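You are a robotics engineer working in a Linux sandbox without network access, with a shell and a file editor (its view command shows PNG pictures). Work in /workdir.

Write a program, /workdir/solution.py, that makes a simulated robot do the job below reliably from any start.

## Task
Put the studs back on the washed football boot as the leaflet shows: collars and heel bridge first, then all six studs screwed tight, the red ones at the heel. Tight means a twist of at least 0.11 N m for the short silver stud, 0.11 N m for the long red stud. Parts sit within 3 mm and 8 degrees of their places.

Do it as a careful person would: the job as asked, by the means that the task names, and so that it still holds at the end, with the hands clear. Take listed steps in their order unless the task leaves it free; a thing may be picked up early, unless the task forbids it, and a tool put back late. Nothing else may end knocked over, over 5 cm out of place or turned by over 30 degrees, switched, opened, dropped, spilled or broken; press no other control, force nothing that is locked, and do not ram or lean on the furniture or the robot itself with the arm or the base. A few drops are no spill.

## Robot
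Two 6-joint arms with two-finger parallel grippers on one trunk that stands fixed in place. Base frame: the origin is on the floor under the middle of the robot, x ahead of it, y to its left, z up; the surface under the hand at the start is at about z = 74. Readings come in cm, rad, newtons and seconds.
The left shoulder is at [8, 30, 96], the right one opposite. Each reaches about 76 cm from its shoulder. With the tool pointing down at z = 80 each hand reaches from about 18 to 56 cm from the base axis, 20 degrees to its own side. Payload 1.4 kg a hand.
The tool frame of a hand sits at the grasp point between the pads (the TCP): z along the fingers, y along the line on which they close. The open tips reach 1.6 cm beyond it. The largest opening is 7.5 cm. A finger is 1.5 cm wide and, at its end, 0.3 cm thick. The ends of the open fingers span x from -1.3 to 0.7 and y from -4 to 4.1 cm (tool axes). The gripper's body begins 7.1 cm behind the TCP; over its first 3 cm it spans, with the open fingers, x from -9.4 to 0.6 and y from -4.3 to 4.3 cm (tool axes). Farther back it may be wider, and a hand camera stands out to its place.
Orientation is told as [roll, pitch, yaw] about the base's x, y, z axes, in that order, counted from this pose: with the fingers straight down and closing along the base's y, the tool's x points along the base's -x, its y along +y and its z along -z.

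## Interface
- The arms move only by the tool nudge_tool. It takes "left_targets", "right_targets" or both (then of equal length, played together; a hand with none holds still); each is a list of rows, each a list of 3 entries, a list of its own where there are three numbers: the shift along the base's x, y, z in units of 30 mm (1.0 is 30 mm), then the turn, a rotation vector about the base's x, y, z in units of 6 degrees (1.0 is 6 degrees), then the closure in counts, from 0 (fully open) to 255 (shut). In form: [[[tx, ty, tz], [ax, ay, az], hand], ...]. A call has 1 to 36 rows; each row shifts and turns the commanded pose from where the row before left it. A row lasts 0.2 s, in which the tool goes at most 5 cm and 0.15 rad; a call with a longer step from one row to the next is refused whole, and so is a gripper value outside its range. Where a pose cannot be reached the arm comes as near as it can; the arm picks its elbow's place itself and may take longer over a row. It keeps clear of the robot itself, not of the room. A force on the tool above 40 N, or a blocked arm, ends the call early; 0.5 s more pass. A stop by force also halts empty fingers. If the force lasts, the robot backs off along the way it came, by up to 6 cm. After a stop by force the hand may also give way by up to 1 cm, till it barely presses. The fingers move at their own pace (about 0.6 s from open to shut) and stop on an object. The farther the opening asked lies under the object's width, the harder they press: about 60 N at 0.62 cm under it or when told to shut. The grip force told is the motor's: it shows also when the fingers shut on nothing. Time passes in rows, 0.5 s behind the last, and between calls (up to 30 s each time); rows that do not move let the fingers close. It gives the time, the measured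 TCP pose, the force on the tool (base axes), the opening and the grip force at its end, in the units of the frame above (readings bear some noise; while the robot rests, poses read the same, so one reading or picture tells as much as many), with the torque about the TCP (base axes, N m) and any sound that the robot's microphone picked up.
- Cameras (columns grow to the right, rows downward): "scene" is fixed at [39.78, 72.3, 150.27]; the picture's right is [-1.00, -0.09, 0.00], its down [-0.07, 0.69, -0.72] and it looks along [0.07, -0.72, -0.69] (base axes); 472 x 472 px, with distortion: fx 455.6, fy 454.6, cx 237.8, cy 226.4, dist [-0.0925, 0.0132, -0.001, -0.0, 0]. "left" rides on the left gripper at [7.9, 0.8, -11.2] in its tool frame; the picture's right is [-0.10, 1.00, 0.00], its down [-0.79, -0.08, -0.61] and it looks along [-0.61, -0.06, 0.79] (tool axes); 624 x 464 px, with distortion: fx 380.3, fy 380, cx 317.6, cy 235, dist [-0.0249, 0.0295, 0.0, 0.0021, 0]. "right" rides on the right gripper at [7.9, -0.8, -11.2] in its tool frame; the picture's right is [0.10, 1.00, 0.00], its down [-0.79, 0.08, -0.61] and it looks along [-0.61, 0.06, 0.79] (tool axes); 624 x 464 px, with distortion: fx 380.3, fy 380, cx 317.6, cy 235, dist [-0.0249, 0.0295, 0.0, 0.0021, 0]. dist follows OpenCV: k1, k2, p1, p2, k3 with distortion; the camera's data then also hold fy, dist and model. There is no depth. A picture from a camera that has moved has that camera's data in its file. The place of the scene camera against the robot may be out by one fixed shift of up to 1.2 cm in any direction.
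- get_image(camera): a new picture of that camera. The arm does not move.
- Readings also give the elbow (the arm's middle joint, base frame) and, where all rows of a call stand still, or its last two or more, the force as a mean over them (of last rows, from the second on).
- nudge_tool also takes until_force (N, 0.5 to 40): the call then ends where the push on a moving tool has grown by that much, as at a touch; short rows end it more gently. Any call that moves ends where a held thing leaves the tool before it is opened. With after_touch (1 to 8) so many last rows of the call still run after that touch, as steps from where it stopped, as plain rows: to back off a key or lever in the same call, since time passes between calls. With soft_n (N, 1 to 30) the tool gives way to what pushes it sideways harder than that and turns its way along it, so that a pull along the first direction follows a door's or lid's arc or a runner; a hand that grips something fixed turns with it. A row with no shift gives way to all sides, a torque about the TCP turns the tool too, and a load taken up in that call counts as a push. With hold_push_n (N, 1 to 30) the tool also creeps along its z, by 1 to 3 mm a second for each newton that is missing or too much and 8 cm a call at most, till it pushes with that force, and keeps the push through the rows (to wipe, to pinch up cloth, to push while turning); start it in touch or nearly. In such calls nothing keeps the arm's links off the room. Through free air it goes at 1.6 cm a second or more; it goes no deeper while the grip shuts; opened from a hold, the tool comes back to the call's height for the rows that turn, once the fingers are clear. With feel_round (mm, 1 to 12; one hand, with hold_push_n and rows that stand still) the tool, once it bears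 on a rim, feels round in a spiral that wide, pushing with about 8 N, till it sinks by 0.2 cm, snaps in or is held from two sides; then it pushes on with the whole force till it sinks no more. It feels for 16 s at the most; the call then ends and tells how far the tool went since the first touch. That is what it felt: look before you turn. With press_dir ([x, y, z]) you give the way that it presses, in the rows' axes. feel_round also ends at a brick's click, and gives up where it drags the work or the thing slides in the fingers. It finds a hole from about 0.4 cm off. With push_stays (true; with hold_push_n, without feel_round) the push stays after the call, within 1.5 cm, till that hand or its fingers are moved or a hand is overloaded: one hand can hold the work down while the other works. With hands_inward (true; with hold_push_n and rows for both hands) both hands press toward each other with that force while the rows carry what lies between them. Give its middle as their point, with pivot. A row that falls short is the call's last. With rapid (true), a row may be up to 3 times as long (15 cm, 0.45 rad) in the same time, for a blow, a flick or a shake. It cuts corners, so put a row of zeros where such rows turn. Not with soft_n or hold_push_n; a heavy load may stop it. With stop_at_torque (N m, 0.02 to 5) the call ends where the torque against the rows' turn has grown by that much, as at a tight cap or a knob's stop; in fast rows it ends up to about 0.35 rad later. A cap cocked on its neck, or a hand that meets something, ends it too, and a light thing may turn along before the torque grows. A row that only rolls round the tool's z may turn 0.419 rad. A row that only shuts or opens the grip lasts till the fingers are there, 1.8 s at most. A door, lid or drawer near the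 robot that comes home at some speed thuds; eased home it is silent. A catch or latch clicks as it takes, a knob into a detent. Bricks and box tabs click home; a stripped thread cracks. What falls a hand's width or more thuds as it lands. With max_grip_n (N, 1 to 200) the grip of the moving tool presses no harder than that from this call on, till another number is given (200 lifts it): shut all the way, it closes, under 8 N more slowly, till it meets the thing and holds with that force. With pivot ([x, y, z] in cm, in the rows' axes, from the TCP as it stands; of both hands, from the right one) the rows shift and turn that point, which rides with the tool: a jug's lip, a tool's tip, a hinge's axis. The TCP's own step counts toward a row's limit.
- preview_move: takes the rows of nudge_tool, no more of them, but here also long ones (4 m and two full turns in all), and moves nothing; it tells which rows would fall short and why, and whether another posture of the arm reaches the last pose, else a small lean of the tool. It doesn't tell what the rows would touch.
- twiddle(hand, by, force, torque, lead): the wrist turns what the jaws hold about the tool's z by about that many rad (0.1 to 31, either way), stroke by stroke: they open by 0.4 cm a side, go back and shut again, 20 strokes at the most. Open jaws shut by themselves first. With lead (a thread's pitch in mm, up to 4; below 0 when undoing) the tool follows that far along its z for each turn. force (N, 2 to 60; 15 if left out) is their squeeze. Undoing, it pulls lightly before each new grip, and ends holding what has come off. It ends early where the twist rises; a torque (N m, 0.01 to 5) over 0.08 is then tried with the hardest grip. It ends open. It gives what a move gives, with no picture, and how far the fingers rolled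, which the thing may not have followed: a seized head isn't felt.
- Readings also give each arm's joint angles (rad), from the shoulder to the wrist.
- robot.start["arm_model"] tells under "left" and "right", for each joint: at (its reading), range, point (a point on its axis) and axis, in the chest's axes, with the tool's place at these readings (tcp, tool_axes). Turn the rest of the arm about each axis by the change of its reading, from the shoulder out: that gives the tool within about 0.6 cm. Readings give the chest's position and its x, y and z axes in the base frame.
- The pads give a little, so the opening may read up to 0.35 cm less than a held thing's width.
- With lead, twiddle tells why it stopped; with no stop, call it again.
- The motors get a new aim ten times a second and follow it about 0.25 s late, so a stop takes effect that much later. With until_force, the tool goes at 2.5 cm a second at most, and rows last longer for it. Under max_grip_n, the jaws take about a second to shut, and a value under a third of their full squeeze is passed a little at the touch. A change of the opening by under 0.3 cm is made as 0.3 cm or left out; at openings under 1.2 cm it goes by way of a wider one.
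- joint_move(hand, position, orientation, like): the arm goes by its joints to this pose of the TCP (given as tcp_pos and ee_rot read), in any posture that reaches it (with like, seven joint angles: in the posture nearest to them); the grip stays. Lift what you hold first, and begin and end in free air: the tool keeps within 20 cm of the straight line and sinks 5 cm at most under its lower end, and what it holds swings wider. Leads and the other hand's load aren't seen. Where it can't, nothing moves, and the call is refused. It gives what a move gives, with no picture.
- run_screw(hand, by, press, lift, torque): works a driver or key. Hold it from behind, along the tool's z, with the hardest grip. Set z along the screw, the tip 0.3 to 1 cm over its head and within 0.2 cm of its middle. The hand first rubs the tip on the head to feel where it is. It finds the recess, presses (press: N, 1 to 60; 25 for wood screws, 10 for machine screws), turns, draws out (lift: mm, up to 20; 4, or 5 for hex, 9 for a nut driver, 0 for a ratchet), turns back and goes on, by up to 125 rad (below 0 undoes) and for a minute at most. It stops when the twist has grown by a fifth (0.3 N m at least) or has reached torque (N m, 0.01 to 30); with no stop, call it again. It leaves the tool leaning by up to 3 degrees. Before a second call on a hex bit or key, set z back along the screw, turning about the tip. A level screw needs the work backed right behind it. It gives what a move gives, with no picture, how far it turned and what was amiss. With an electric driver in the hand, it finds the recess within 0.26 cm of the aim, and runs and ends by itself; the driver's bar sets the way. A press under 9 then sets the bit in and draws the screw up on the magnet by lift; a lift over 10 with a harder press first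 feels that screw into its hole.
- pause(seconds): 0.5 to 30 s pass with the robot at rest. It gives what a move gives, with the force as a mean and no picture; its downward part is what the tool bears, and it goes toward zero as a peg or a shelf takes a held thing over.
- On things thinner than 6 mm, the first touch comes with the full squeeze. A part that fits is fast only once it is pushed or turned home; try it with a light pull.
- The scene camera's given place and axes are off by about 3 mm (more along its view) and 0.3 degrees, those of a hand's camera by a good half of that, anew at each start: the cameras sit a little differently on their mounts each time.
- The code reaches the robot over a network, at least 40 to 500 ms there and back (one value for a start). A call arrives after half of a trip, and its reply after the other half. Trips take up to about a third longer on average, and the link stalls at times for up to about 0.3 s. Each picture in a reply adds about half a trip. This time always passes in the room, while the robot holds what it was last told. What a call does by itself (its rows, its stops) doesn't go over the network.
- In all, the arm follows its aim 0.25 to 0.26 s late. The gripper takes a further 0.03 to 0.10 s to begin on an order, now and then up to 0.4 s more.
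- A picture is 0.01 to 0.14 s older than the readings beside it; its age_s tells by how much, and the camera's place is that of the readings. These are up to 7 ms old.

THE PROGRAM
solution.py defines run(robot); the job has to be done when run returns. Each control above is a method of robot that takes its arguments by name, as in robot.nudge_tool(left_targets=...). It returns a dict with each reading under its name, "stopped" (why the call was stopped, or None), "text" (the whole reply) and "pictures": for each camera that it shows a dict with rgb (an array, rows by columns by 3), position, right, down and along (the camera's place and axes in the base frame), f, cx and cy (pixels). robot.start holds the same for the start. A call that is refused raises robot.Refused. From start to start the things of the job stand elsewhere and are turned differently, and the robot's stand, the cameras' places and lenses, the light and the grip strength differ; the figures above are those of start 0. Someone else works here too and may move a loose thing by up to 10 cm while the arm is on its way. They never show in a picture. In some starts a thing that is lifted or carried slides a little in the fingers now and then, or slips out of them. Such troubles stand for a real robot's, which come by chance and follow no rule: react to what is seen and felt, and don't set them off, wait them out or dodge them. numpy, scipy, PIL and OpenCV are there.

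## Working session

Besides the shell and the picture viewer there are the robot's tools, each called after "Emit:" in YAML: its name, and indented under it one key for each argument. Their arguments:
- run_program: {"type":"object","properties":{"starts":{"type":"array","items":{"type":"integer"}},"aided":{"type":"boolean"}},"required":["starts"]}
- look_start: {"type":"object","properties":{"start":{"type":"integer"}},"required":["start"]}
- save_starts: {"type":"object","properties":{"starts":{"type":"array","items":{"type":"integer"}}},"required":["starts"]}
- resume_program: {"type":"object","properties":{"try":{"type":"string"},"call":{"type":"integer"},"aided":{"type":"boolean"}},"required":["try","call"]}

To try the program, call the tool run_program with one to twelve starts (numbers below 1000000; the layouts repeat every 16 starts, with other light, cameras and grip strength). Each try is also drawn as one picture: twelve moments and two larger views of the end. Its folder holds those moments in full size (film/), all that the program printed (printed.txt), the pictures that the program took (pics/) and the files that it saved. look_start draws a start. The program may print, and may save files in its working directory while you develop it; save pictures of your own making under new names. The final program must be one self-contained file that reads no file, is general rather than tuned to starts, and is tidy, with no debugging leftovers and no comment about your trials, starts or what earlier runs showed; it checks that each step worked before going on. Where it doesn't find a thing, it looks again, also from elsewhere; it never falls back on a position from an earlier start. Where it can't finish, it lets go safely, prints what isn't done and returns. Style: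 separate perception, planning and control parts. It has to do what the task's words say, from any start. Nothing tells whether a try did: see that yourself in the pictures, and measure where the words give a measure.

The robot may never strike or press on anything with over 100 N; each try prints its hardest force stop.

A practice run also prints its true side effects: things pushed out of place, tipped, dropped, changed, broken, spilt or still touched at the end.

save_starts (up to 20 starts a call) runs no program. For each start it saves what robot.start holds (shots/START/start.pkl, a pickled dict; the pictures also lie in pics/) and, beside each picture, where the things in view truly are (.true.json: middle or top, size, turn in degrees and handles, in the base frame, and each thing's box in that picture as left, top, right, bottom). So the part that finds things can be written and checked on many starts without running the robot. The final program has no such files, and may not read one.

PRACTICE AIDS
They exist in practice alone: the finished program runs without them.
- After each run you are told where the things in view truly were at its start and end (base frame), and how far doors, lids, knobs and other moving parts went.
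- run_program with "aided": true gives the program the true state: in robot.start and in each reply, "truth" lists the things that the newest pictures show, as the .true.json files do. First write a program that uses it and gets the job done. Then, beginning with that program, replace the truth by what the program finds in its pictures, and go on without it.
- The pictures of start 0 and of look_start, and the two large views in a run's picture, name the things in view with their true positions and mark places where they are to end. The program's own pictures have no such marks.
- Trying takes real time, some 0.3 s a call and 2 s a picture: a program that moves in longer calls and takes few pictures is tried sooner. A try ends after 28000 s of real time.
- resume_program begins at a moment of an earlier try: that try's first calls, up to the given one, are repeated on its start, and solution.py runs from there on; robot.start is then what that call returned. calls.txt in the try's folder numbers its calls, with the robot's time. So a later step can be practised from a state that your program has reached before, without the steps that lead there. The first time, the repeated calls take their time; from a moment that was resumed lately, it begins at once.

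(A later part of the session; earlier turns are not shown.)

```bash
cd /workdir; ls; ls src dev runs; wc -l src/* ; cat src/a_geometry.py src/b_models.py
```

```text
dev
pics
runs
shots
solution.py
src
start0
dev:
ba1.py
ba2.py
base0.py
build.sh
common.py
geo.py
harness.py
kin.py
lib1.py
mont.py
replay.py
sock0.py
t1.py
t10.py
t11.py
t12.py
t13.py
t14.py
t15.py
t16.py
t17.py
t2.py
t3.py
t4.py
t5.py
t6.py
t7.py
t8.py
t9.py
tips.py
tips2.py
x1.py
x2.py
x3.py
x4.py
x5.py
x6.py

runs:
002_start1
003_start2
005_start2
006_start9
007_start2
008_start2
009_start2
010_start2
011_start2
012_start0
012_start1
012_start2
012_start3
012_start4
012_start5
012_start6
012_start7
013_start10
013_start11
013_start12
013_start13
013_start14
013_start15
013_start8
013_start9

src:
a_geometry.py
b_models.py
c_vision.py
d_belief.py
e_finding.py
h_arm.py
  163 src/a_geometry.py
   89 src/b_models.py
  145 src/c_vision.py
  224 src/d_belief.py
  164 src/e_finding.py
   87 src/h_arm.py
  872 total
import itertools
from collections import namedtuple

import cv2
import numpy as np
from scipy import ndimage
from scipy.linalg import block_diag
from scipy.spatial import ConvexHull

# =============================================================================
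# Geometry and kinematics (cm, rad)
# =============================================================================

UP = np.array([0.0, 0.0, 1.0])
DEG = np.pi / 180
SIDES = ("left", "right")
TOOL_DOWN = np.diag([-1.0, 1.0, -1.0])


def rot_x(a):
    c, s = np.cos(a), np.sin(a)
    return np.array([[1, 0, 0], [0, c, -s], [0, s, c]])


def rot_y(a):
    c, s = np.cos(a), np.sin(a)
    return np.array([[c, 0, s], [0, 1, 0], [-s, 0, c]])


def rot_z(a):
    c, s = np.cos(a), np.sin(a)
    return np.array([[c, -s, 0], [s, c, 0], [0, 0, 1]])


def rot_exp(vector):
    return cv2.Rodrigues(np.asarray(vector, float))[0]


def rot_log(R):
    w = np.array([R[2, 1] - R[1, 2], R[0, 2] - R[2, 0], R[1, 0] - R[0, 1]]) / 2
    sine, cosine = np.linalg.norm(w), (np.trace(R) - 1) / 2
    if sine < 1e-6 and cosine < 0:
        return cv2.Rodrigues(R)[0].ravel()
    return w * np.arctan2(sine, cosine) / max(sine, 1e-12)


def wrap(angle, period=2 * np.pi):
    return (angle + period / 2) % period - period / 2


def heading(angle):
    return np.array([np.cos(angle), np.sin(angle), 0.0])


def bearing(vector):
    return np.arctan2(vector[1], vector[0])


def level_gap(a, b):
    return np.hypot(a[0] - b[0], a[1] - b[1])


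class Pose:
    """A rigid placement: position p and rotation R."""

    def __init__(self, p=(0, 0, 0), R=None):
        self.p = np.array(p, float)
        self.R = np.eye(3) if R is None else R

    def __matmul__(self, other):
        return Pose(self.p + self.R @ other.p, self.R @ other.R)

    def inverse(self):
        return Pose(-self.R.T @ self.p, self.R.T)

    def apply(self, points):
        return np.asarray(points, float) @ self.R.T + self.p

    def local(self, points):
        return (np.asarray(points, float) - self.p) @ self.R

    def shifted(self, shift):
        return Pose(self.p + shift, self.R)

    def turned(self, R, about):
        return Pose(about + R @ (self.p - about), R @ self.R)

    def twisted(self, twist):
        return Pose(self.p + twist[:3], rot_exp(twist[3:]) @ self.R)

    def twist_to(self, other):
        return np.r_[other.p - self.p, rot_log(other.R @ self.R.T)]


def tool_rotation(yaw, tilt, roll=0.0):
    """Fingers tilted forward from straight down, toward the bearing yaw."""
    return rot_z(yaw) @ rot_y(-tilt) @ rot_z(roll) @ TOOL_DOWN


class Kinematics:
    """Closed-form model of one arm: swing, shoulder, elbow, wrist pitch, wrist yaw, roll."""

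    SHOULDER_OUT, UPPER_ARM, WRIST_LINK = 2.0, 26.4, 7.4
    FOREARM = np.array([24.5, 0.0, 6.0])
    FLANGE = np.array([[0.0, 0, 1], [0, 1, 0], [-1, 0, 0]])
    WRIST_TO_TCP = np.array([4.4, 0.0, 16.635])
    LOW = np.array([-2.5, -1.5, 0.36, -1.51, -1.51, -2.03])
    HIGH = np.array([2.5, 2.03, 3.0, 1.51, 1.51, 2.03])

    def __init__(self, side):
        self.base = np.array([6.0, 30.0 if side == "left" else -30.0, 96.0])

    def chain(self, q):
        """The tool's pose, and a point on each joint's axis with that axis."""
        R = rot_z(q[0])
        shoulder, across = self.base + R[:, 0] * self.SHOULDER_OUT, R[:, 1]
        R = R @ rot_y(q[1])
        elbow = shoulder + R[:, 2] * self.UPPER_ARM
        R = R @ rot_y(q[2] - np.pi / 2)
        wrist = elbow + R @ self.FOREARM
        R = R @ rot_y(q[3])
        hand, yaw_axis = wrist + R[:, 0] * self.WRIST_LINK, R[:, 2]
        R = R @ rot_z(q[4]) @ rot_x(q[5]) @ self.FLANGE
        points = np.array([self.base, shoulder, elbow, wrist, hand, hand])
        axes = np.array([UP, across, across, across, yaw_axis, R[:, 2]])
        return Pose(hand + R @ self.WRIST_TO_TCP, R), points, axes

    def forward(self, q):
        return self.chain(q)[0]

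    def solve(self, pose):
        """Joint angles for a pose; beyond reach, those of the stretched arm."""
        hand = pose.p - pose.R @ self.WRIST_TO_TCP - self.base
        swing = bearing(hand)
        M = rot_z(-swing) @ pose.R @ self.FLANGE.T
        pitch = np.arctan2(-M[2, 0], M[0, 0])
        out = np.hypot(*hand[:2]) - self.SHOULDER_OUT - self.WRIST_LINK * np.cos(pitch)
        rise = hand[2] + self.WRIST_LINK * np.sin(pitch)
        a, b = self.UPPER_ARM, np.linalg.norm(self.FOREARM)
        bend = np.arccos(np.clip((out**2 + rise**2 - a * a - b * b) / (2 * a * b), -1, 1))
        shoulder = np.arctan2(out, rise) - np.arctan2(b * np.sin(bend), a + b * np.cos(bend))
        elbow = bend + np.arctan2(self.FOREARM[2], self.FOREARM[0])
        return np.array([swing, shoulder, elbow, pitch - shoulder - elbow + np.pi / 2,
                         np.arcsin(np.clip(M[1, 0], -1, 1)), np.arctan2(-M[1, 2], M[1, 1])])

    def margin(self, q):
        """How far the nearest joint is from its end; below zero where out of reach."""
        return min(np.min(q - self.LOW), np.min(self.HIGH - q))

    def error_basis(self, q):
        """Tool twists for joint offsets, a skewed gripper mount and sag, in units of their spread."""
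        tool, points, axes = self.chain(q)
        joints = np.c_[np.cross(axes, tool.p - points), axes].T
        mount = np.kron(np.eye(2), tool.R)
        weight_at = points[5] + 7 * tool.R[:, 2]
        load = np.sum(axes * np.cross(weight_at - points, -UP), axis=1) / 30
        return np.c_[joints * [0.02, 0.015, 0.02, 0.04, 0.04, 0.04],
                     mount * [0.5, 0.5, 0.5, 0.04, 0.04, 0.04],
                     (joints * load)[:, 1:5] * [0.015, 0.02, 0.04, 0.04],
                     np.eye(6) * [0.3, 0.3, 0.3, 0.006, 0.006, 0.006]]


ARMS = {side: Kinematics(side) for side in SIDES}

# =============================================================================
# Shapes of the things and of the hand
# =============================================================================

TABLE_Z = 74.0
SEAT_HEIGHT = 15.3              # the pads on the sole, above the table
COLLAR_HEIGHT = 1.0
BLOCK_HEIGHT = 2.0
SHANK_LENGTH = 1.1
HEX_HEIGHT = 0.72
SOCKETS = np.array([[2.0, 0, 0], [-2.0, 0, 0], [2.9, -12.8, 0], [-3.3, -12.8, 0],
                    [2.5, -18.8, 0], [-1.9, -18.8, 0]])
HEEL, FOREFOOT = (0, 1), (2, 3, 4, 5)
BLOCK_HOLES = np.array([[x, y, BLOCK_HEIGHT] for x in (-4.5, 0, 4.5) for y in (2.3, -2.3)])
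TIP = np.array([0.6, 0.0, 1.56])   # the fingers' lowest corner when tilted, in tool axes


def lathe(*profile, sides=32, at=(0, 0)):
    """Points of a body of revolution, from (radius, height) pairs."""
    angles = np.arange(sides) * 2 * np.pi / sides
    return np.vstack([np.c_[at[0] + r * np.cos(angles), at[1] + r * np.sin(angles), np.full(sides, z)]
                      for r, z in profile])


def box(xs, ys, zs):
    return np.array(list(itertools.product(xs, ys, zs)), float)


class Shape:
    """A union of convex pieces; hue names the colour by which its outline is told."""

    def __init__(self, hue, *pieces):
        self.hue, self.pieces = hue, pieces
        self.faces = [np.unique(ConvexHull(piece).equations.round(4), axis=0) for piece in pieces]
        points = np.vstack(pieces)
        self.middle = (points.min(0) + points.max(0)) / 2
        self.radius = np.linalg.norm(points - self.middle, axis=1).max()

    def blocks(self, eye, points, grow, skip=None):
        """Which of the points are hidden from the eye (both in the shape's own frame)."""
        hidden = np.zeros(len(points), bool)
        for k, faces in enumerate(self.faces):
            start = faces[:, :3] @ eye + faces[:, 3] - grow
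            slope = (points - eye) @ faces[:, :3].T
            t = -start / np.where(np.abs(slope) < 1e-9, 1e-9, slope)
            enter = np.where(slope < 0, t, 0).max(axis=1)
            leave = np.where(slope >= 0, t, 1).min(axis=1)
            hidden |= (enter < leave) if skip is None else (enter < leave) & (skip != k)
        return hidden

    def distance(self, points):
        """A lower bound on each point's distance from the shape."""
        return np.min([(points @ f[:, :3].T + f[:, 3]).max(axis=1) for f in self.faces], axis=0)


FINGER_TIP = np.vstack([box((-0.37, 0.6), (0, 0.29), (1.56,)), box((-1.4, 0.6), (0, 0.52), (0.5,))])
FINGER_BLADE = np.vstack([box((-1.4, 0.6), (0, 0.6), (0.6,)), box((-4.2, 0.6), (0, 1.7), (-2.5,)),
                          box((-8.5, 0.6), (0, 2.6), (-5.6, -6.8))])
FINGERS = [(sign, Shape(hue, piece * [1, sign, 1]))
           for hue, piece in (("dark", FINGER_TIP), (None, FINGER_BLADE)) for sign in (1, -1)]
PALM = Shape(None, box((-9.4, 0.6), (-5.0, 5.0), (-5.5, -10.0)))


def gripper_parts(width):
    return [(shape, Pose([0, sign * width / 2, 0])) for sign, shape in FINGERS] + [(PALM, Pose())]


def slab(low, high, *discs):
    return np.vstack([lathe((r, low), (r, high), sides=12, at=(x, y)) for x, y, r in discs])


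COLLAR_PROFILE = ((1.0, 0), (1.05, 0.06), (1.05, 0.8), (0.8, COLLAR_HEIGHT))
BOSS = Shape("brass", lathe((0.46, 0.4), (0.36, 0.5)))
COLLAR = Shape("yellow", lathe(*COLLAR_PROFILE))
BRIDGE = Shape("white", lathe(*COLLAR_PROFILE, at=(2, 0)), lathe(*COLLAR_PROFILE, at=(-2, 0)),
               box((-2, 2), (-0.6, 0.6), (0, 0.85)))
RED_HEAD = Shape("red", lathe((0.75, 0), (0.75, HEX_HEIGHT), (0.45, 1.65), (0.35, 1.7), sides=16))
SILVER_HEAD = Shape(None, lathe((0.75, 0), (0.75, HEX_HEIGHT), (0.3, 1.2), sides=16))
BLOCK = Shape("wood", slab(0, BLOCK_HEIGHT, *[(x, y, 0.4) for x in (-6.1, 6.1) for y in (-3.8, 3.8)]))
BOOT = Shape(None,
             np.vstack([slab(-2.2, -0.3, (0, 0.3, 3.9), (-0.2, -13, 5.0), (0.3, -19.7, 4.2)),
                        slab(-8.6, -8.5, (0, 0.4, 3.4), (0, -5, 3.0)), slab(-5.1, -5, (0, -19, 2.8))]),
             box((-5.5, 5.5), (3.2, -21.4), (-SEAT_HEIGHT, 1.2 - SEAT_HEIGHT)),
             lathe((3.0, -14.3), (1.5, -8), sides=8, at=(0, -2)), lathe((1.3, -14.3), (1.3, -4), sides=8, at=(0, -18.7)))
BOOT_MIDDLE = np.array([0.0, -9.5, 0.0])
LEAFLET_WIDTH = 42.0
LEAFLET = Shape(None, np.array([[x, y, z] for x, z in ((0, 0), (12.5, 26.5), (19.3, 0)) for y in (-21.0, 21.0)]))
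PLATFORM = Shape(None, box((-12, 17), (-42, 42), (83, 87.5)), box((-12, -2), (-5, 5), (87, 150)))
```

```bash
cd /workdir; cat src/c_vision.py src/d_belief.py
```

```text
# =============================================================================
# Perception: pictures
# =============================================================================

class Picture:
    """One picture with its lens, and colour maps made from it on demand."""

    def __init__(self, data):
        self.focal = np.array([data["f"], data.get("fy", data["f"])], float)
        self.centre = np.array([data["cx"], data["cy"]], float)
        self.dist = np.array(data.get("dist", np.zeros(5)), float)
        u, _, v = np.linalg.svd(np.array([data["right"], data["down"], data["along"]], float).T)
        self.told = Pose(data["position"], u @ v)
        rgb = np.asarray(data["rgb"], np.float32)[..., :3]
        self.size = np.array(rgb.shape[1::-1])
        grey = rgb.mean(axis=2)
        mid = (grey > 45) & (grey < 215)
        cast = np.median(rgb[mid] / grey[mid, None], axis=0) if mid.any() else np.ones(3, np.float32)
        self.rgb = cv2.GaussianBlur(rgb / cast, (0, 0), 0.6)
        self.grey = self.rgb.mean(axis=2)
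        self.maps = {}

    def project(self, camera, points):
        """Pixels of world points; those behind or far beside the camera land far outside."""
        q = camera.local(np.atleast_2d(points))
        xy = q[:, :2] / np.maximum(q[:, 2:], 1e-3)
        xy[q[:, 2] < 0.5] = 9.0
        x, y = np.clip(xy, -1.5, 1.5).T
        k1, k2, p1, p2, k3 = self.dist
        rr = np.minimum(x * x + y * y, 2.0)
        gain = 1 + rr * (k1 + rr * (k2 + rr * k3))
        bent = xy * gain[:, None] + np.c_[2 * p1 * x * y + p2 * (rr + 2 * x * x),
                                          p1 * (rr + 2 * y * y) + 2 * p2 * x * y]
        return bent * self.focal + self.centre

    def pixel_rate(self, camera, points):
        """Change of each point's pixel with its world position (n x 2 x 3)."""
        here = self.project(camera, points)
        return np.stack([(self.project(camera, points + step) - here) / 1e-3
                         for step in 1e-3 * np.eye(3)], axis=2)

    def rays(self, camera, pixels):
        lens = np.array([[self.focal[0], 0, self.centre[0]], [0, self.focal[1], self.centre[1]], [0, 0, 1]])
        xy = cv2.undistortPoints(np.array(pixels, float).reshape(-1, 1, 2), lens, self.dist).reshape(-1, 2)
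        rays = np.c_[xy, np.ones(len(xy))] @ camera.R.T
        return rays / np.linalg.norm(rays, axis=1, keepdims=True)

    def on_level(self, camera, pixels, z):
        rays = self.rays(camera, pixels)
        return camera.p + rays * ((z - camera.p[2]) / np.minimum(rays[:, 2:], -1e-3))

    def contains(self, pixels, border=4):
        return np.all((pixels >= border) & (pixels < self.size - border), axis=1)

    def colour(self, hue):
        """Two maps of a hue: one that drops by about 1 across its outline, one linear in light."""
        if hue not in self.maps:
            r, g, b = np.moveaxis(self.rgb, 2, 0)
            if hue == "yellow":
                maps = np.clip(((g - b) / (g + 20) - 0.2) / 0.22, 0, 1), g - b
            elif hue == "brass":
                maps = np.log(np.maximum(r - b, 0) + 25) / 0.8, r - 0.9 * b
            elif hue == "red":
                maps = np.clip(((r - g) / (r + 20) - 0.3) / 0.2, 0, 1), r - 1.3 * g
            elif hue == "wood":
                maps = np.clip(((r - b) / (r + 20) - 0.12) / 0.18, 0, 1), r - b
            elif hue == "white":
                maps = np.log(self.grey + 20) / 0.3, self.grey
            else:
                maps = -np.log(self.grey + 20) / 0.3, -self.grey
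            self.maps[hue] = maps
        return self.maps[hue]


def sample(image, pixels):
    flat = np.asarray(pixels, float).reshape(-1, 2)
    values = ndimage.map_coordinates(image, flat.T[::-1], order=1, mode="nearest")
    return values.reshape(np.shape(pixels)[:-1])


class Outline:
    """Points along the visible silhouette of a shape, with their pixels and outward normals."""

    def __init__(self, picture, camera, shape, pose, covers=(), count=36):
        points, normals, owners = [np.zeros((0, 3))], [np.zeros((0, 2))], [np.zeros(0)]
        for k, piece in enumerate(shape.pieces):
            if camera.local(pose.apply(piece))[:, 2].min() < 1.5:
                continue
            pixels = picture.project(camera, pose.apply(piece))
            ring = cv2.convexHull(pixels.astype(np.float32), returnPoints=False).ravel()
            after = np.roll(ring, -1)
            edges = pixels[after] - pixels[ring]
            lengths = np.linalg.norm(edges, axis=1) + 1e-9
            ends = np.cumsum(lengths)
            n = int(np.clip(ends[-1] / 2.5, 12, count))
            along = (np.arange(n) + 0.5) / n * ends[-1]
            i = np.searchsorted(ends, along)
            part = 1 - (ends[i] - along) / lengths[i]
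            points.append(piece[ring[i]] + part[:, None] * (piece[after[i]] - piece[ring[i]]))
            normals.append(edges[i, ::-1] * [1, -1] / lengths[i, None])
            owners.append(np.full(n, k))
        self.points, self.normals, owners = np.vstack(points), np.vstack(normals), np.concatenate(owners)
        eye = pose.local(camera.p)
        self.keep(~shape.blocks(eye, eye + 1.5 * (self.points - eye), 0.04, skip=owners))
        self.whole = max(len(self.points), 1)
        world = pose.apply(self.points)
        seen = picture.contains(picture.project(camera, world), 6)
        for cover, place in covers:
            seen &= ~cover.blocks(place.local(camera.p), place.local(world), 0.05)
        self.keep(seen)
        self.pixels = picture.project(camera, pose.apply(self.points))

    def keep(self, chosen):
        self.points, self.normals = self.points[chosen], self.normals[chosen]
        if hasattr(self, "pixels"):
            self.pixels = self.pixels[chosen]

    def best_shift(self, picture, hue, reach):
        """The shift in the picture at which the outline fits best, and a score up to 1."""
        reach = int(reach)
        pad = reach + 4
        share = np.pad(picture.colour(hue)[0], pad, mode="edge")
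        total = np.zeros((2 * reach + 1,) * 2, np.float32)
        for pixel, normal in zip(self.pixels, self.normals):
            (u, v), (a, b) = (np.rint(pixel + side * normal).astype(int) + pad - reach for side in (-1.5, 2.5))
            total += np.clip(share[v:v + len(total), u:u + len(total)]
                             - share[b:b + len(total), a:a + len(total)], -0.5, 1)
        total = cv2.GaussianBlur(total, (0, 0), 1.0) / len(self.pixels)
        v, u = np.unravel_index(total.argmax(), total.shape)
        return np.array([u, v], float) - reach, float(total[v, u])

    def edges(self, picture, hue, reach):
        """How far out along each normal the true edge lies, and which edges are clear."""
        steps = np.arange(-reach - 3, reach + 3.01, 0.5)
        aside = self.normals[:, ::-1] * [1, -1]
        lines = self.pixels[:, None] + steps[:, None] * self.normals[:, None]
        share, strength = (np.mean([sample(image, lines + k * aside[:, None]) for k in (-1, 0, 1)], axis=0)
                           for image in picture.colour(hue))
        drop = np.minimum(ndimage.correlate1d(share, [0.25] * 4 + [0] + [-0.25] * 4, axis=1), 1.0)
        rough = np.argmax(np.where(np.abs(steps) <= reach, drop - 0.03 * np.abs(steps), -9), axis=1)
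        near = np.abs(steps - steps[rough, None] + 0.25) <= 2.3
        fall = np.maximum(-np.gradient(strength, axis=1), 0) * near
        fall = np.maximum(fall - 0.5 * fall.max(axis=1, keepdims=True), 0) + 1e-9 * near
        return fall @ steps / fall.sum(axis=1), drop[np.arange(len(rough)), rough] > 0.35

# =============================================================================
# Perception: one Kalman filter over the arms' errors and the places of things
# =============================================================================

def carried(rate, lever):
    """Rate of a frame's twist, taken about a point that lies at lever from its origin."""
    return np.vstack([rate[:3] + np.cross(rate[3:].T, lever).T, rate[3:]])


class Belief:
    """Mean and covariance of all unknowns; each hand, camera and thing owns a slot in them."""

    def __init__(self):
        self.mean, self.cov = np.zeros(0), np.zeros((0, 0))

    def new_slot(self, spread):
        first, count = len(self.mean), len(spread)
        self.mean, self.cov = np.pad(self.mean, (0, count)), np.pad(self.cov, (0, count))
        slot = slice(first, first + count)
        self.loosen(slot, spread)
        return slot

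    def rate(self, slot, columns):
        rate = np.zeros((len(columns), len(self.mean)))
        rate[:, slot] = columns
        return rate

    def loosen(self, slot, spread):
        self.cov[slot, slot] += np.diag(np.square(spread))

    def fade(self, slot, kept):
        self.mean[slot] *= kept
        self.cov[slot] *= kept
        self.cov[:, slot] *= kept

    def derive(self, slot, rate):
        """Restart a slot at zero, as uncertain as the given function of all unknowns."""
        change = np.eye(len(self.mean))
        change[slot] = rate
        self.mean[slot] = 0
        self.cov = change @ self.cov @ change.T

    def spread(self, rate):
        return np.sqrt(np.maximum(np.einsum("ij,jk,ik->i", rate, self.cov, rate), 0))

    def correct(self, rate, miss, noise, prior=None):
        """Take in measurements that miss their prediction; with prior, as a step of an iteration."""
        mean, cov = prior or (self.mean, self.cov)
        gain = np.linalg.solve(rate @ cov @ rate.T + noise, rate @ cov).T
        self.mean = mean + gain @ (miss + rate @ (self.mean - mean))
        cov = cov - gain @ rate @ cov
        self.cov = (cov + cov.T) / 2


class Hand:
    """Where a tool truly is: its reading, the arm's smooth error, the swing joint's play, and a drift."""

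    DRIFT = np.array([0.06] * 3 + [0.004] * 3)
    PLAY = 0.0028

    def __init__(self, belief, side):
        self.belief, self.side, self.model = belief, side, ARMS[side]
        self.errors = belief.new_slot(np.ones(22))
        self.drift = belief.new_slot(self.DRIFT)
        self.reading = self.q = self.basis = self.force = self.torque = None
        self.width = self.grip_force = self.slack = 0.0

    def read(self, reply):
        roll, pitch, yaw = reply[self.side + "_ee_rot"]
        self.move_to(Pose(reply[self.side + "_tcp_pos"], rot_z(yaw) @ rot_y(pitch) @ rot_x(roll) @ TOOL_DOWN))
        self.width, self.grip_force = reply[self.side + "_gripper_width"], reply[self.side + "_grip_force"]
        self.force, self.torque = (np.array(reply[self.side + key], float) for key in ("_force", "_torque"))

    def move_to(self, reading):
        q = self.model.solve(reading)
        if self.reading is not None:
            step = self.reading.twist_to(reading)
            moved = np.linalg.norm(step[:3]) + 10 * np.linalg.norm(step[3:])
            kept = np.exp(-(moved + 3 * min(moved, 0.4)) / 10)
            self.belief.fade(self.drift, kept)
            self.belief.loosen(self.drift, self.DRIFT * np.sqrt(1 - kept**2))
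            self.slack = np.clip(self.slack - (q[0] - self.q[0]), -self.PLAY, self.PLAY)
        self.reading, self.q, self.basis = reading, q, self.model.error_basis(q)

    @property
    def pose(self):
        twist = self.basis @ self.belief.mean[self.errors] + self.belief.mean[self.drift]
        return self.reading.twisted(twist).turned(rot_z(self.slack), self.model.base)

    def rate(self):
        return self.belief.rate(self.errors, self.basis) + self.belief.rate(self.drift, np.eye(6))

    def reading_for(self, pose):
        """What the motors will read when the tool truly is at the pose, the play aside."""
        reading = pose
        for _ in range(3):
            error = self.model.error_basis(self.model.solve(reading)) @ self.belief.mean[self.errors]
            reading = pose.twisted(-error - self.belief.mean[self.drift])
        return reading


class Thing:
    """A rigid body or camera that stands in the room or rides on a holder; parts are (shape, place) pairs."""

    def __init__(self, belief, pose, spread, parts=(), holder=None):
        self.belief, self.nominal, self.parts, self.holder = belief, pose, list(parts), holder
        self.slot = belief.new_slot(spread)

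    @property
    def local(self):
        return self.nominal.twisted(self.belief.mean[self.slot])

    @property
    def pose(self):
        return self.holder.pose @ self.local if self.holder else self.local

    def rate(self):
        if not self.holder:
            return self.belief.rate(self.slot, np.eye(6))
        base = self.holder.pose
        return (self.belief.rate(self.slot, np.kron(np.eye(2), base.R))
                + carried(self.holder.rate(), base.R @ self.local.p))

    def hand_to(self, holder):
        """From now on it rides on the holder, or stands in the room if that is None."""
        pose, rate = self.pose, self.rate()
        if holder:
            base = holder.pose
            rate = np.kron(np.eye(2), base.R.T) @ (rate - carried(holder.rate(), pose.p - base.p))
            pose = base.inverse() @ pose
        self.belief.derive(self.slot, rate)
        self.nominal, self.holder = pose, holder

    def put(self, pose, spread, holder=None):
        """Forget what was known and assume the pose, given in the holder's frame."""
        self.belief.fade(self.slot, 0.0)
        self.belief.loosen(self.slot, spread)
        self.nominal, self.holder = pose, holder

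    def loosen(self, spread):
        self.belief.loosen(self.slot, spread)

    def solids(self):
        pose = self.pose
        return [(shape, pose @ place) for shape, place in self.parts]


class View:
    """A picture from a known camera; fits the outlines of things to it and so corrects the belief."""

    def __init__(self, picture, camera, covers):
        self.picture, self.camera, self.covers, self.belief = picture, camera, covers, camera.belief

    def outline(self, thing, part):
        shape, place = part
        covers = [solid for other in self.covers for solid, own in zip(other.solids(), other.parts)
                  if own is not part]
        outline = Outline(self.picture, self.camera.pose, shape, thing.pose @ place, covers)
        return outline if len(outline.points) >= max(8, 0.3 * outline.whole) else None

    def pixel_rate(self, thing, points):
        """Change of the pixels of a thing's world points with all unknowns (n x 2 x unknowns)."""
        camera = self.camera.pose
        rate = carried(thing.rate(), camera.p - thing.pose.p) - self.camera.rate()
        slope = self.picture.pixel_rate(camera, points)
        return np.concatenate([slope, np.cross((points - camera.p)[:, None], slope)], axis=2) @ rate

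    def tie(self, thing, points, pixels, noise=2.0):
        """Correct the belief so that points of a thing fall on these pixels."""
        prior = self.belief.mean.copy(), self.belief.cov.copy()
        for _ in range(3):
            world = thing.pose.apply(points)
            miss = (pixels - self.picture.project(self.camera.pose, world)).ravel()
            self.belief.correct(np.vstack(self.pixel_rate(thing, world)), miss, np.eye(len(miss)) * noise**2, prior)

    def lock_on(self, targets):
        """Search each target within its uncertainty, the best first; gives those that were found."""
        found, pending = [], list(targets)
        while pending:
            trials = []
            for thing, part in pending:
                outline = self.outline(thing, part)
                if outline:
                    rate = self.pixel_rate(thing, (thing.pose @ part[1]).apply([part[0].middle]))[0]
                    reach = np.clip(3.5 * self.belief.spread(rate).max() + 2, 3, 45)
                    shift, score = outline.best_shift(self.picture, part[0].hue, reach)
                    if score > 0.4:
                        trials.append((score * min(len(outline.points), 24), thing, part, rate, shift))
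            if not trials:
                break
            _, thing, part, rate, shift = max(trials, key=lambda trial: trial[0])
            self.belief.correct(rate, shift, np.eye(2) * 1.5**2)
            found.append((thing, part))
            pending = [(trial[1], trial[2]) for trial in trials if trial[2] is not part]
        return found

    def edge_terms(self, thing, part, reach):
        outline = self.outline(thing, part)
        if not outline:
            return None
        miss, clear = outline.edges(self.picture, part[0].hue, reach)
        if clear.sum() < 6:
            return None
        points, normals, miss = outline.points[clear], outline.normals[clear], miss[clear]
        rate = np.einsum("ni,nij->nj", normals, self.pixel_rate(thing, (thing.pose @ part[1]).apply(points)))
        noise = np.diag(0.4**2 * (1 + (miss / (0.3 * reach))**2)) + 0.3**2 + 0.2**2 * normals @ normals.T
        return rate, miss, noise, np.sum(np.abs(miss) < 1.2) / len(clear)

    def fit(self, *things, only=None):
        """Gives, for each part that was seen, the share of its visible outline that fits."""
        prior = self.belief.mean.copy(), self.belief.cov.copy()
        found = self.lock_on([(thing, part) for thing in things for part in thing.parts
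                              if part[0].hue and (only is None or part in only)])
        shares = {}
        for reach in (4, 3, 2, 2):
            terms = {part: term for thing, part in found for term in [self.edge_terms(thing, part, reach)] if term}
            if not terms:
                self.belief.mean, self.belief.cov = prior
                return {}
            rates, misses, noises, fits = zip(*terms.values())
            self.belief.correct(np.vstack(rates), np.concatenate(misses), block_diag(*noises), prior)
            shares = dict(zip(terms, fits))
        return shares
```

```bash
cd /workdir; cat src/e_finding.py src/h_arm.py
```

```text
# =============================================================================
# Perception: finding things
# =============================================================================

Patch = namedtuple("Patch", "middle bearing length width window own surround whole")
Sighting = namedtuple("Sighting", "kind place bearing")
SEEN_SIZES = {"collar": ((1.6, 2.8), (0.8, 2.8)), "red stud": ((1.2, 3.2), (0.9, 2.4)),
              "bridge": ((5.0, 7.2), (1.5, 3.0)), "silver stud": ((1.1, 3.4), (0.5, 2.6))}


class TopView:
    """A view redrawn from straight above on one level; clear marks the cells that nothing known hides."""

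    def __init__(self, view, centre, half, scale, covers=()):
        self.scale, self.corner = scale, np.array(centre, float) - [half, half, 0]
        picture, camera, count = view.picture, view.camera.pose, int(2 * half)
        cells = (np.stack(np.meshgrid(np.arange(count), np.arange(count)), axis=-1) + 0.5) * scale - 0.5
        pixels = picture.project(camera, self.place(cells.reshape(-1, 2))).reshape(count, count, 2)
        pixels = cv2.resize(pixels.astype(np.float32), None, fx=scale, fy=scale)
        free = np.ones(picture.grey.shape, np.uint8)
        for shape, pose in [solid for thing in (*view.covers, *covers) for solid in thing.solids()]:
            for piece in shape.pieces:
                points = pose.apply(piece)
                points = points[camera.local(points)[:, 2] > 0.6]
                if len(points) > 2:
                    cv2.fillConvexPoly(free, cv2.convexHull(np.rint(picture.project(camera, points)).astype(np.int32)), 0)
        free = cv2.erode(free, np.ones((7, 7), np.uint8), borderValue=0)
        self.eye = camera.p
        self.clear = cv2.remap(free, pixels, None, cv2.INTER_NEAREST) > 0
        self.rgb = cv2.remap(picture.rgb, pixels, None, cv2.INTER_LINEAR)
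        self.grey = self.rgb.mean(axis=2)

    def place(self, cells):
        cells = np.atleast_2d(cells)
        return self.corner + np.c_[(cells + 0.5) / self.scale, np.zeros(len(cells))]

    def cell(self, points):
        return (np.asarray(points)[..., :2] - self.corner[:2]) * self.scale - 0.5

    def blurred(self, image, sigma):
        return cv2.GaussianBlur(np.float32(image), (0, 0), sigma * self.scale)

    def typical(self, image, span):
        return cv2.medianBlur(np.clip(image, 0, 255).astype(np.uint8), int(span * self.scale) | 1).astype(np.float32)


def find_sockets(view):
    """The boot's pose, with the numbers and pixels of the brass sockets that show; None where it doesn't."""
    top = TopView(view, [45, 0, TABLE_Z + SEAT_HEIGHT + BOSS.middle[2]], 64, 5)
    red, green, blue = np.moveaxis(top.rgb, 2, 0)
    warmth = np.clip(red - blue - 5, 0, 60) * (top.clear & (red > green) & (green > blue))
    glint = top.blurred(warmth, 0.35) - top.blurred(warmth, 1.0)
    dark = top.typical(top.grey, 3.5) < 0.8 * np.median(view.picture.grey[view.picture.grey > 70])
    rows, columns = np.nonzero((glint == ndimage.maximum_filter(glint, 9)) & (glint > 2) & dark & top.clear)
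    order = np.argsort(-glint[rows, columns])[:24]
    places = top.place(np.c_[columns, rows][order])
    spots, pattern = places[:, 0] + 1j * places[:, 1], SOCKETS[:, 0] + 1j * SOCKETS[:, 1]
    sole = box(np.linspace(-2, 2, 5), np.linspace(-20, 1, 22), (0,))
    plain = np.float32(top.clear & (top.grey < 1.4 * top.typical(top.grey, 3.5) + 5) & dark)
    best, result = 0.0, None
    for (i, j), (a, b) in itertools.product(itertools.permutations(range(len(spots)), 2),
                                            ((0, 5), (1, 4), (0, 3), (1, 2), (2, 5), (3, 4))):
        turn = (spots[j] - spots[i]) / (pattern[b] - pattern[a])
        if not 0.82 < abs(turn) < 1.22:
            continue
        origin = spots[i] - turn * pattern[a]
        gaps = np.abs(origin + turn * pattern[:, None] - spots)
        seen = gaps.min(axis=1) < 0.8
        score = np.sum(1.2 - gaps.min(axis=1)[seen])
        if seen.sum() >= 4 and score > best:
            pose = Pose([origin.real, origin.imag, TABLE_Z + SEAT_HEIGHT], rot_z(np.angle(turn)))
            cells = top.cell(Pose(pose.p, abs(turn) * pose.R).apply(sole))
            if sample(plain, cells).mean() > 0.9 * max(sample(np.float32(top.clear), cells).mean(), 0.4):
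                pixels = view.picture.project(view.camera.pose, places[gaps.argmin(axis=1)[seen]])
                best, result = score, (pose, np.flatnonzero(seen), pixels)
    return result


def find_leaflet(view, boot):
    """The pose of the leaflet, told by the bright foot of its page, and a score up to about 1."""
    middle = boot.pose.apply(BOOT_MIDDLE) * [1, 1, 0] + TABLE_Z * UP
    top = TopView(view, middle, 56, 2, [boot])
    size, best = len(top.grey), (0.0, None)
    light = np.log(top.grey + 10)
    wood = top.rgb[..., 0] - top.rgb[..., 2] > 0.3 * top.grey
    half, ends = int(LEAFLET_WIDTH / 2 * top.scale), 4 * top.scale
    for yaw in bearing(middle) + np.arange(-70, 71, 2) * DEG:
        turn = cv2.getRotationMatrix2D((size / 2 - 0.5,) * 2, yaw / DEG, 1)
        turned, clear = (cv2.warpAffine(np.float32(image), turn, (size, size)) for image in (light, top.clear & ~wood))
        rise = np.clip((np.roll(turned, -2, axis=1) - np.roll(turned, 2, axis=1)) / 0.35, -1, 1)
        step = (rise - 0.35) * ((np.roll(clear, -2, axis=1) > 0.9) & (np.roll(clear, 2, axis=1) > 0.9))
        weights = np.r_[np.full(ends, -1.5), np.ones(2 * half + 1), np.full(ends, -1.5)] / (0.65 * 2 * half)
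        score = cv2.GaussianBlur(ndimage.correlate1d(step, weights, axis=0), (5, 1), 0)
        score[:, :size // 2 + 5 * top.scale] = score[:, size // 2 + 27 * top.scale:] = 0
        row, column = np.unravel_index(score.argmax(), score.shape)
        if score[row, column] > best[0]:
            cell = cv2.invertAffineTransform(turn) @ [column, row, 1]
            best = score[row, column], Pose(top.place(cell)[0], rot_z(yaw))
    return best


def patches(top, mask, least):
    """Connected patches of a mask: middle, bearing, length, width and the patch's own cells and surround."""
    count, labels, stats, _ = cv2.connectedComponentsWithStats(np.uint8(mask))
    pad = int(1.5 * top.scale)
    for k in range(1, count):
        left, up, wide, high, area = stats[k]
        if area >= least * top.scale**2 and max(wide, high) < 25 * top.scale:
            window = np.s_[max(up - pad, 0):up + high + pad, max(left - pad, 0):left + wide + pad]
            own = ndimage.binary_fill_holes(labels[window] == k)
            rows, columns = np.nonzero(own)
            points = top.place(np.c_[columns + window[1].start, rows + window[0].start])
            spreads, axes = np.linalg.eigh(np.cov(points[:, :2].T))
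            width, length = np.ptp(points[:, :2] @ axes, axis=0) + 1 / top.scale
            away = ndimage.distance_transform_edt(~own) / top.scale
            yield Patch(points.mean(axis=0), bearing(axes[:, 1]), length, width, window, own,
                        (away > 0.6) & (away < 1.4), top.clear[window][away < 0.4].mean() > 0.97)


def find_block(view, near, reach, covers):
    """The pose of the wooden block, where most of it shows."""
    top = TopView(view, [*near[:2], TABLE_Z + BLOCK_HEIGHT * 0.6], reach + 8, 4, covers)
    red, green, blue = np.moveaxis(top.rgb, 2, 0)
    wood = np.uint8(top.clear & (red - blue > 0.25 * (red + 20)) & (red > 1.1 * green))
    wood = cv2.morphologyEx(wood, cv2.MORPH_CLOSE, np.ones((7, 7), np.uint8))
    best = None
    for patch in patches(top, wood, 70):
        _, (a, b), angle = cv2.minAreaRect(cv2.findNonZero(np.uint8(patch.own)))
        length, width = max(a, b) / top.scale, min(a, b) / top.scale
        if 11.5 < length < 17.5 and 7.2 < width < 12 and level_gap(patch.middle, near) < reach:
            best = Pose([*patch.middle[:2], TABLE_Z], rot_z(angle * DEG + (a < b) * np.pi / 2))
    return best


def find_parts(view, near, reach, covers):
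    """Sightings (kind, place, bearing) of the small parts that lie on the table."""
    top = TopView(view, [*near[:2], TABLE_Z + 0.6], reach + 6, 6, covers)
    if not top.clear.any():
        return []
    red, green, blue = np.moveaxis(top.rgb, 2, 0)
    table = np.median(top.grey[top.clear])
    ground = top.typical(np.where(top.clear, top.grey, table), 7)
    contrast = np.log((top.grey + 10) / (ground + 10)) * top.clear
    colourful = np.ptp(top.rgb, axis=2) > 0.25 * (top.grey + 20)
    bare = top.clear & ~colourful & (np.abs(contrast) < 0.15) & (np.abs(np.log((ground + 1) / table)) < 0.6)
    close = np.ones((5, 5), np.uint8)
    masks = {"collar": (green - blue > 0.3 * (green + 20)) & (green > 0.72 * red),
             "red stud": red - green > 0.4 * (red + 20),
             "bridge": (contrast > 0.17) & ~colourful,
             "silver stud": (np.abs(contrast) > 0.17) & ~colourful}
    sightings = []
    for kind, mask in masks.items():
        lengths, widths = SEEN_SIZES[kind]
        for patch in patches(top, cv2.morphologyEx(np.uint8(mask & top.clear), cv2.MORPH_CLOSE, close), 0.4):
            smear = 1.2 * level_gap(patch.middle, top.eye) / (top.eye[2] - TABLE_Z)
            fits = lengths[0] < patch.length < lengths[1] + smear and widths[0] < patch.width < widths[1] + smear / 2
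            alone = bare[patch.window][patch.surround].sum() / max(top.clear[patch.window][patch.surround].sum(), 1)
            glints = kind != "silver stud" or contrast[patch.window][patch.own].max() > 0.25
            if (fits and glints and patch.whole and alone > (0.7 if kind == "silver stud" else 0.35)
                    and level_gap(patch.middle, near) < reach
                    and all(level_gap(patch.middle, other.place) > (3.2 if other.kind == "bridge" else 1.8) for other in sightings)):
                sightings.append(Sighting(kind, patch.middle * [1, 1, 0] + TABLE_Z * UP, patch.bearing))
    return sightings

# =============================================================================
# Control: one arm
# =============================================================================

def closure_for(width):
    return int(round(np.clip(255 * (1 - width / 7.5), 0, 255)))


def straight_path(start, end, step=2.5):
    twist = start.twist_to(end)
    count = max(1, int(np.ceil(max(np.linalg.norm(twist[:3]) / step, np.linalg.norm(twist[3:]) / 0.12))))
    return [start.twisted(twist * k / count) for k in range(1, count + 1)]


def joint_path(model, q_start, q_end, step=3.5):
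    poses = [model.forward(q_start + (q_end - q_start) * k / 12) for k in range(13)]
    twists = np.array([a.twist_to(b) for a, b in zip(poses, poses[1:])])
    count = int(12 * max(np.linalg.norm(twists[:, :3], axis=1).max() / step,
                         np.linalg.norm(twists[:, 3:], axis=1).max() / 0.125)) + 1
    return [model.forward(q_start + (q_end - q_start) * k / count) for k in range(1, count + 1)]


class Arm:
    """Moves one tool to true poses; aim is the pose that the motors were last told."""

    def __init__(self, rig, side):
        self.rig, self.side, self.model = rig, side, ARMS[side]
        self.hand = Hand(rig.belief, side)
        self.hand.read(rig.robot.start)
        self.aim, self.closure = self.hand.reading, closure_for(self.hand.width)
        self.mount = self.hand.reading.inverse() @ Picture(rig.robot.start["pictures"][side]).told
        self.camera = Thing(rig.belief, self.mount, [0.2] * 3 + [0.002] * 3, holder=self.hand)
        self.gripper = Thing(rig.belief, Pose(), np.zeros(6), holder=self.hand)

    def send(self, aims, closure=None, **options):
        """Play aims as rows; tells whether all of them ran."""
        self.closure = self.closure if closure is None else closure
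        for first in range(0, len(aims), 36):
            rows = []
            for aim in aims[first:first + 36]:
                step = self.aim.twist_to(aim)
                rows.append([list(step[:3] / 3), list(step[3:] / (6 * DEG)), self.closure])
                self.aim = aim
            reply = self.rig.robot.nudge_tool(**{self.side + "_targets": rows}, **options)
            self.rig.absorb(reply)
            if reply["stopped"] or "out of reach" in reply["text"]:
                self.aim = self.hand.reading
                return False
        return True

    def line(self, pose, closure=None, step=2.5, **options):
        return self.send(straight_path(self.aim, self.hand.reading_for(pose), step), closure, **options)

    def shift(self, shift, step=2.5, **options):
        return self.send(straight_path(self.aim, self.aim.shifted(shift), step), **options)

    def settle(self, pose, level=0.06, height=0.12, tries=6):
        """Trim the aim till the tool rests at the pose, in spite of friction and play."""
        for _ in range(tries):
            here = self.hand.pose
            miss = here.twist_to(pose)
            lever = np.cross(UP, here.p - self.model.base)
            aside = miss[:3] @ lever / np.linalg.norm(lever)
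            if np.hypot(*miss[:2]) < level and abs(miss[2]) < height:
                return True
            if abs(aside) > 0.7 * level:
                miss[:3] += lever * (self.hand.slack + np.sign(aside) * self.hand.PLAY)
            miss[3:] *= 0.5
            self.send(straight_path(self.aim, self.aim.twisted(miss)))
        return False

    def look(self):
        picture = Picture(self.rig.robot.get_image(camera=self.side)["pictures"][self.side])
        self.hand.move_to(picture.told @ self.mount.inverse())
        self.gripper.parts = gripper_parts(self.hand.width)
        return View(picture, self.camera, [self.gripper])


class Rig:
    def __init__(self, robot):
        self.robot, self.belief = robot, Belief()
        self.arms = {side: Arm(self, side) for side in SIDES}

    def absorb(self, reply):
        for arm in self.arms.values():
            arm.hand.read(reply)
```

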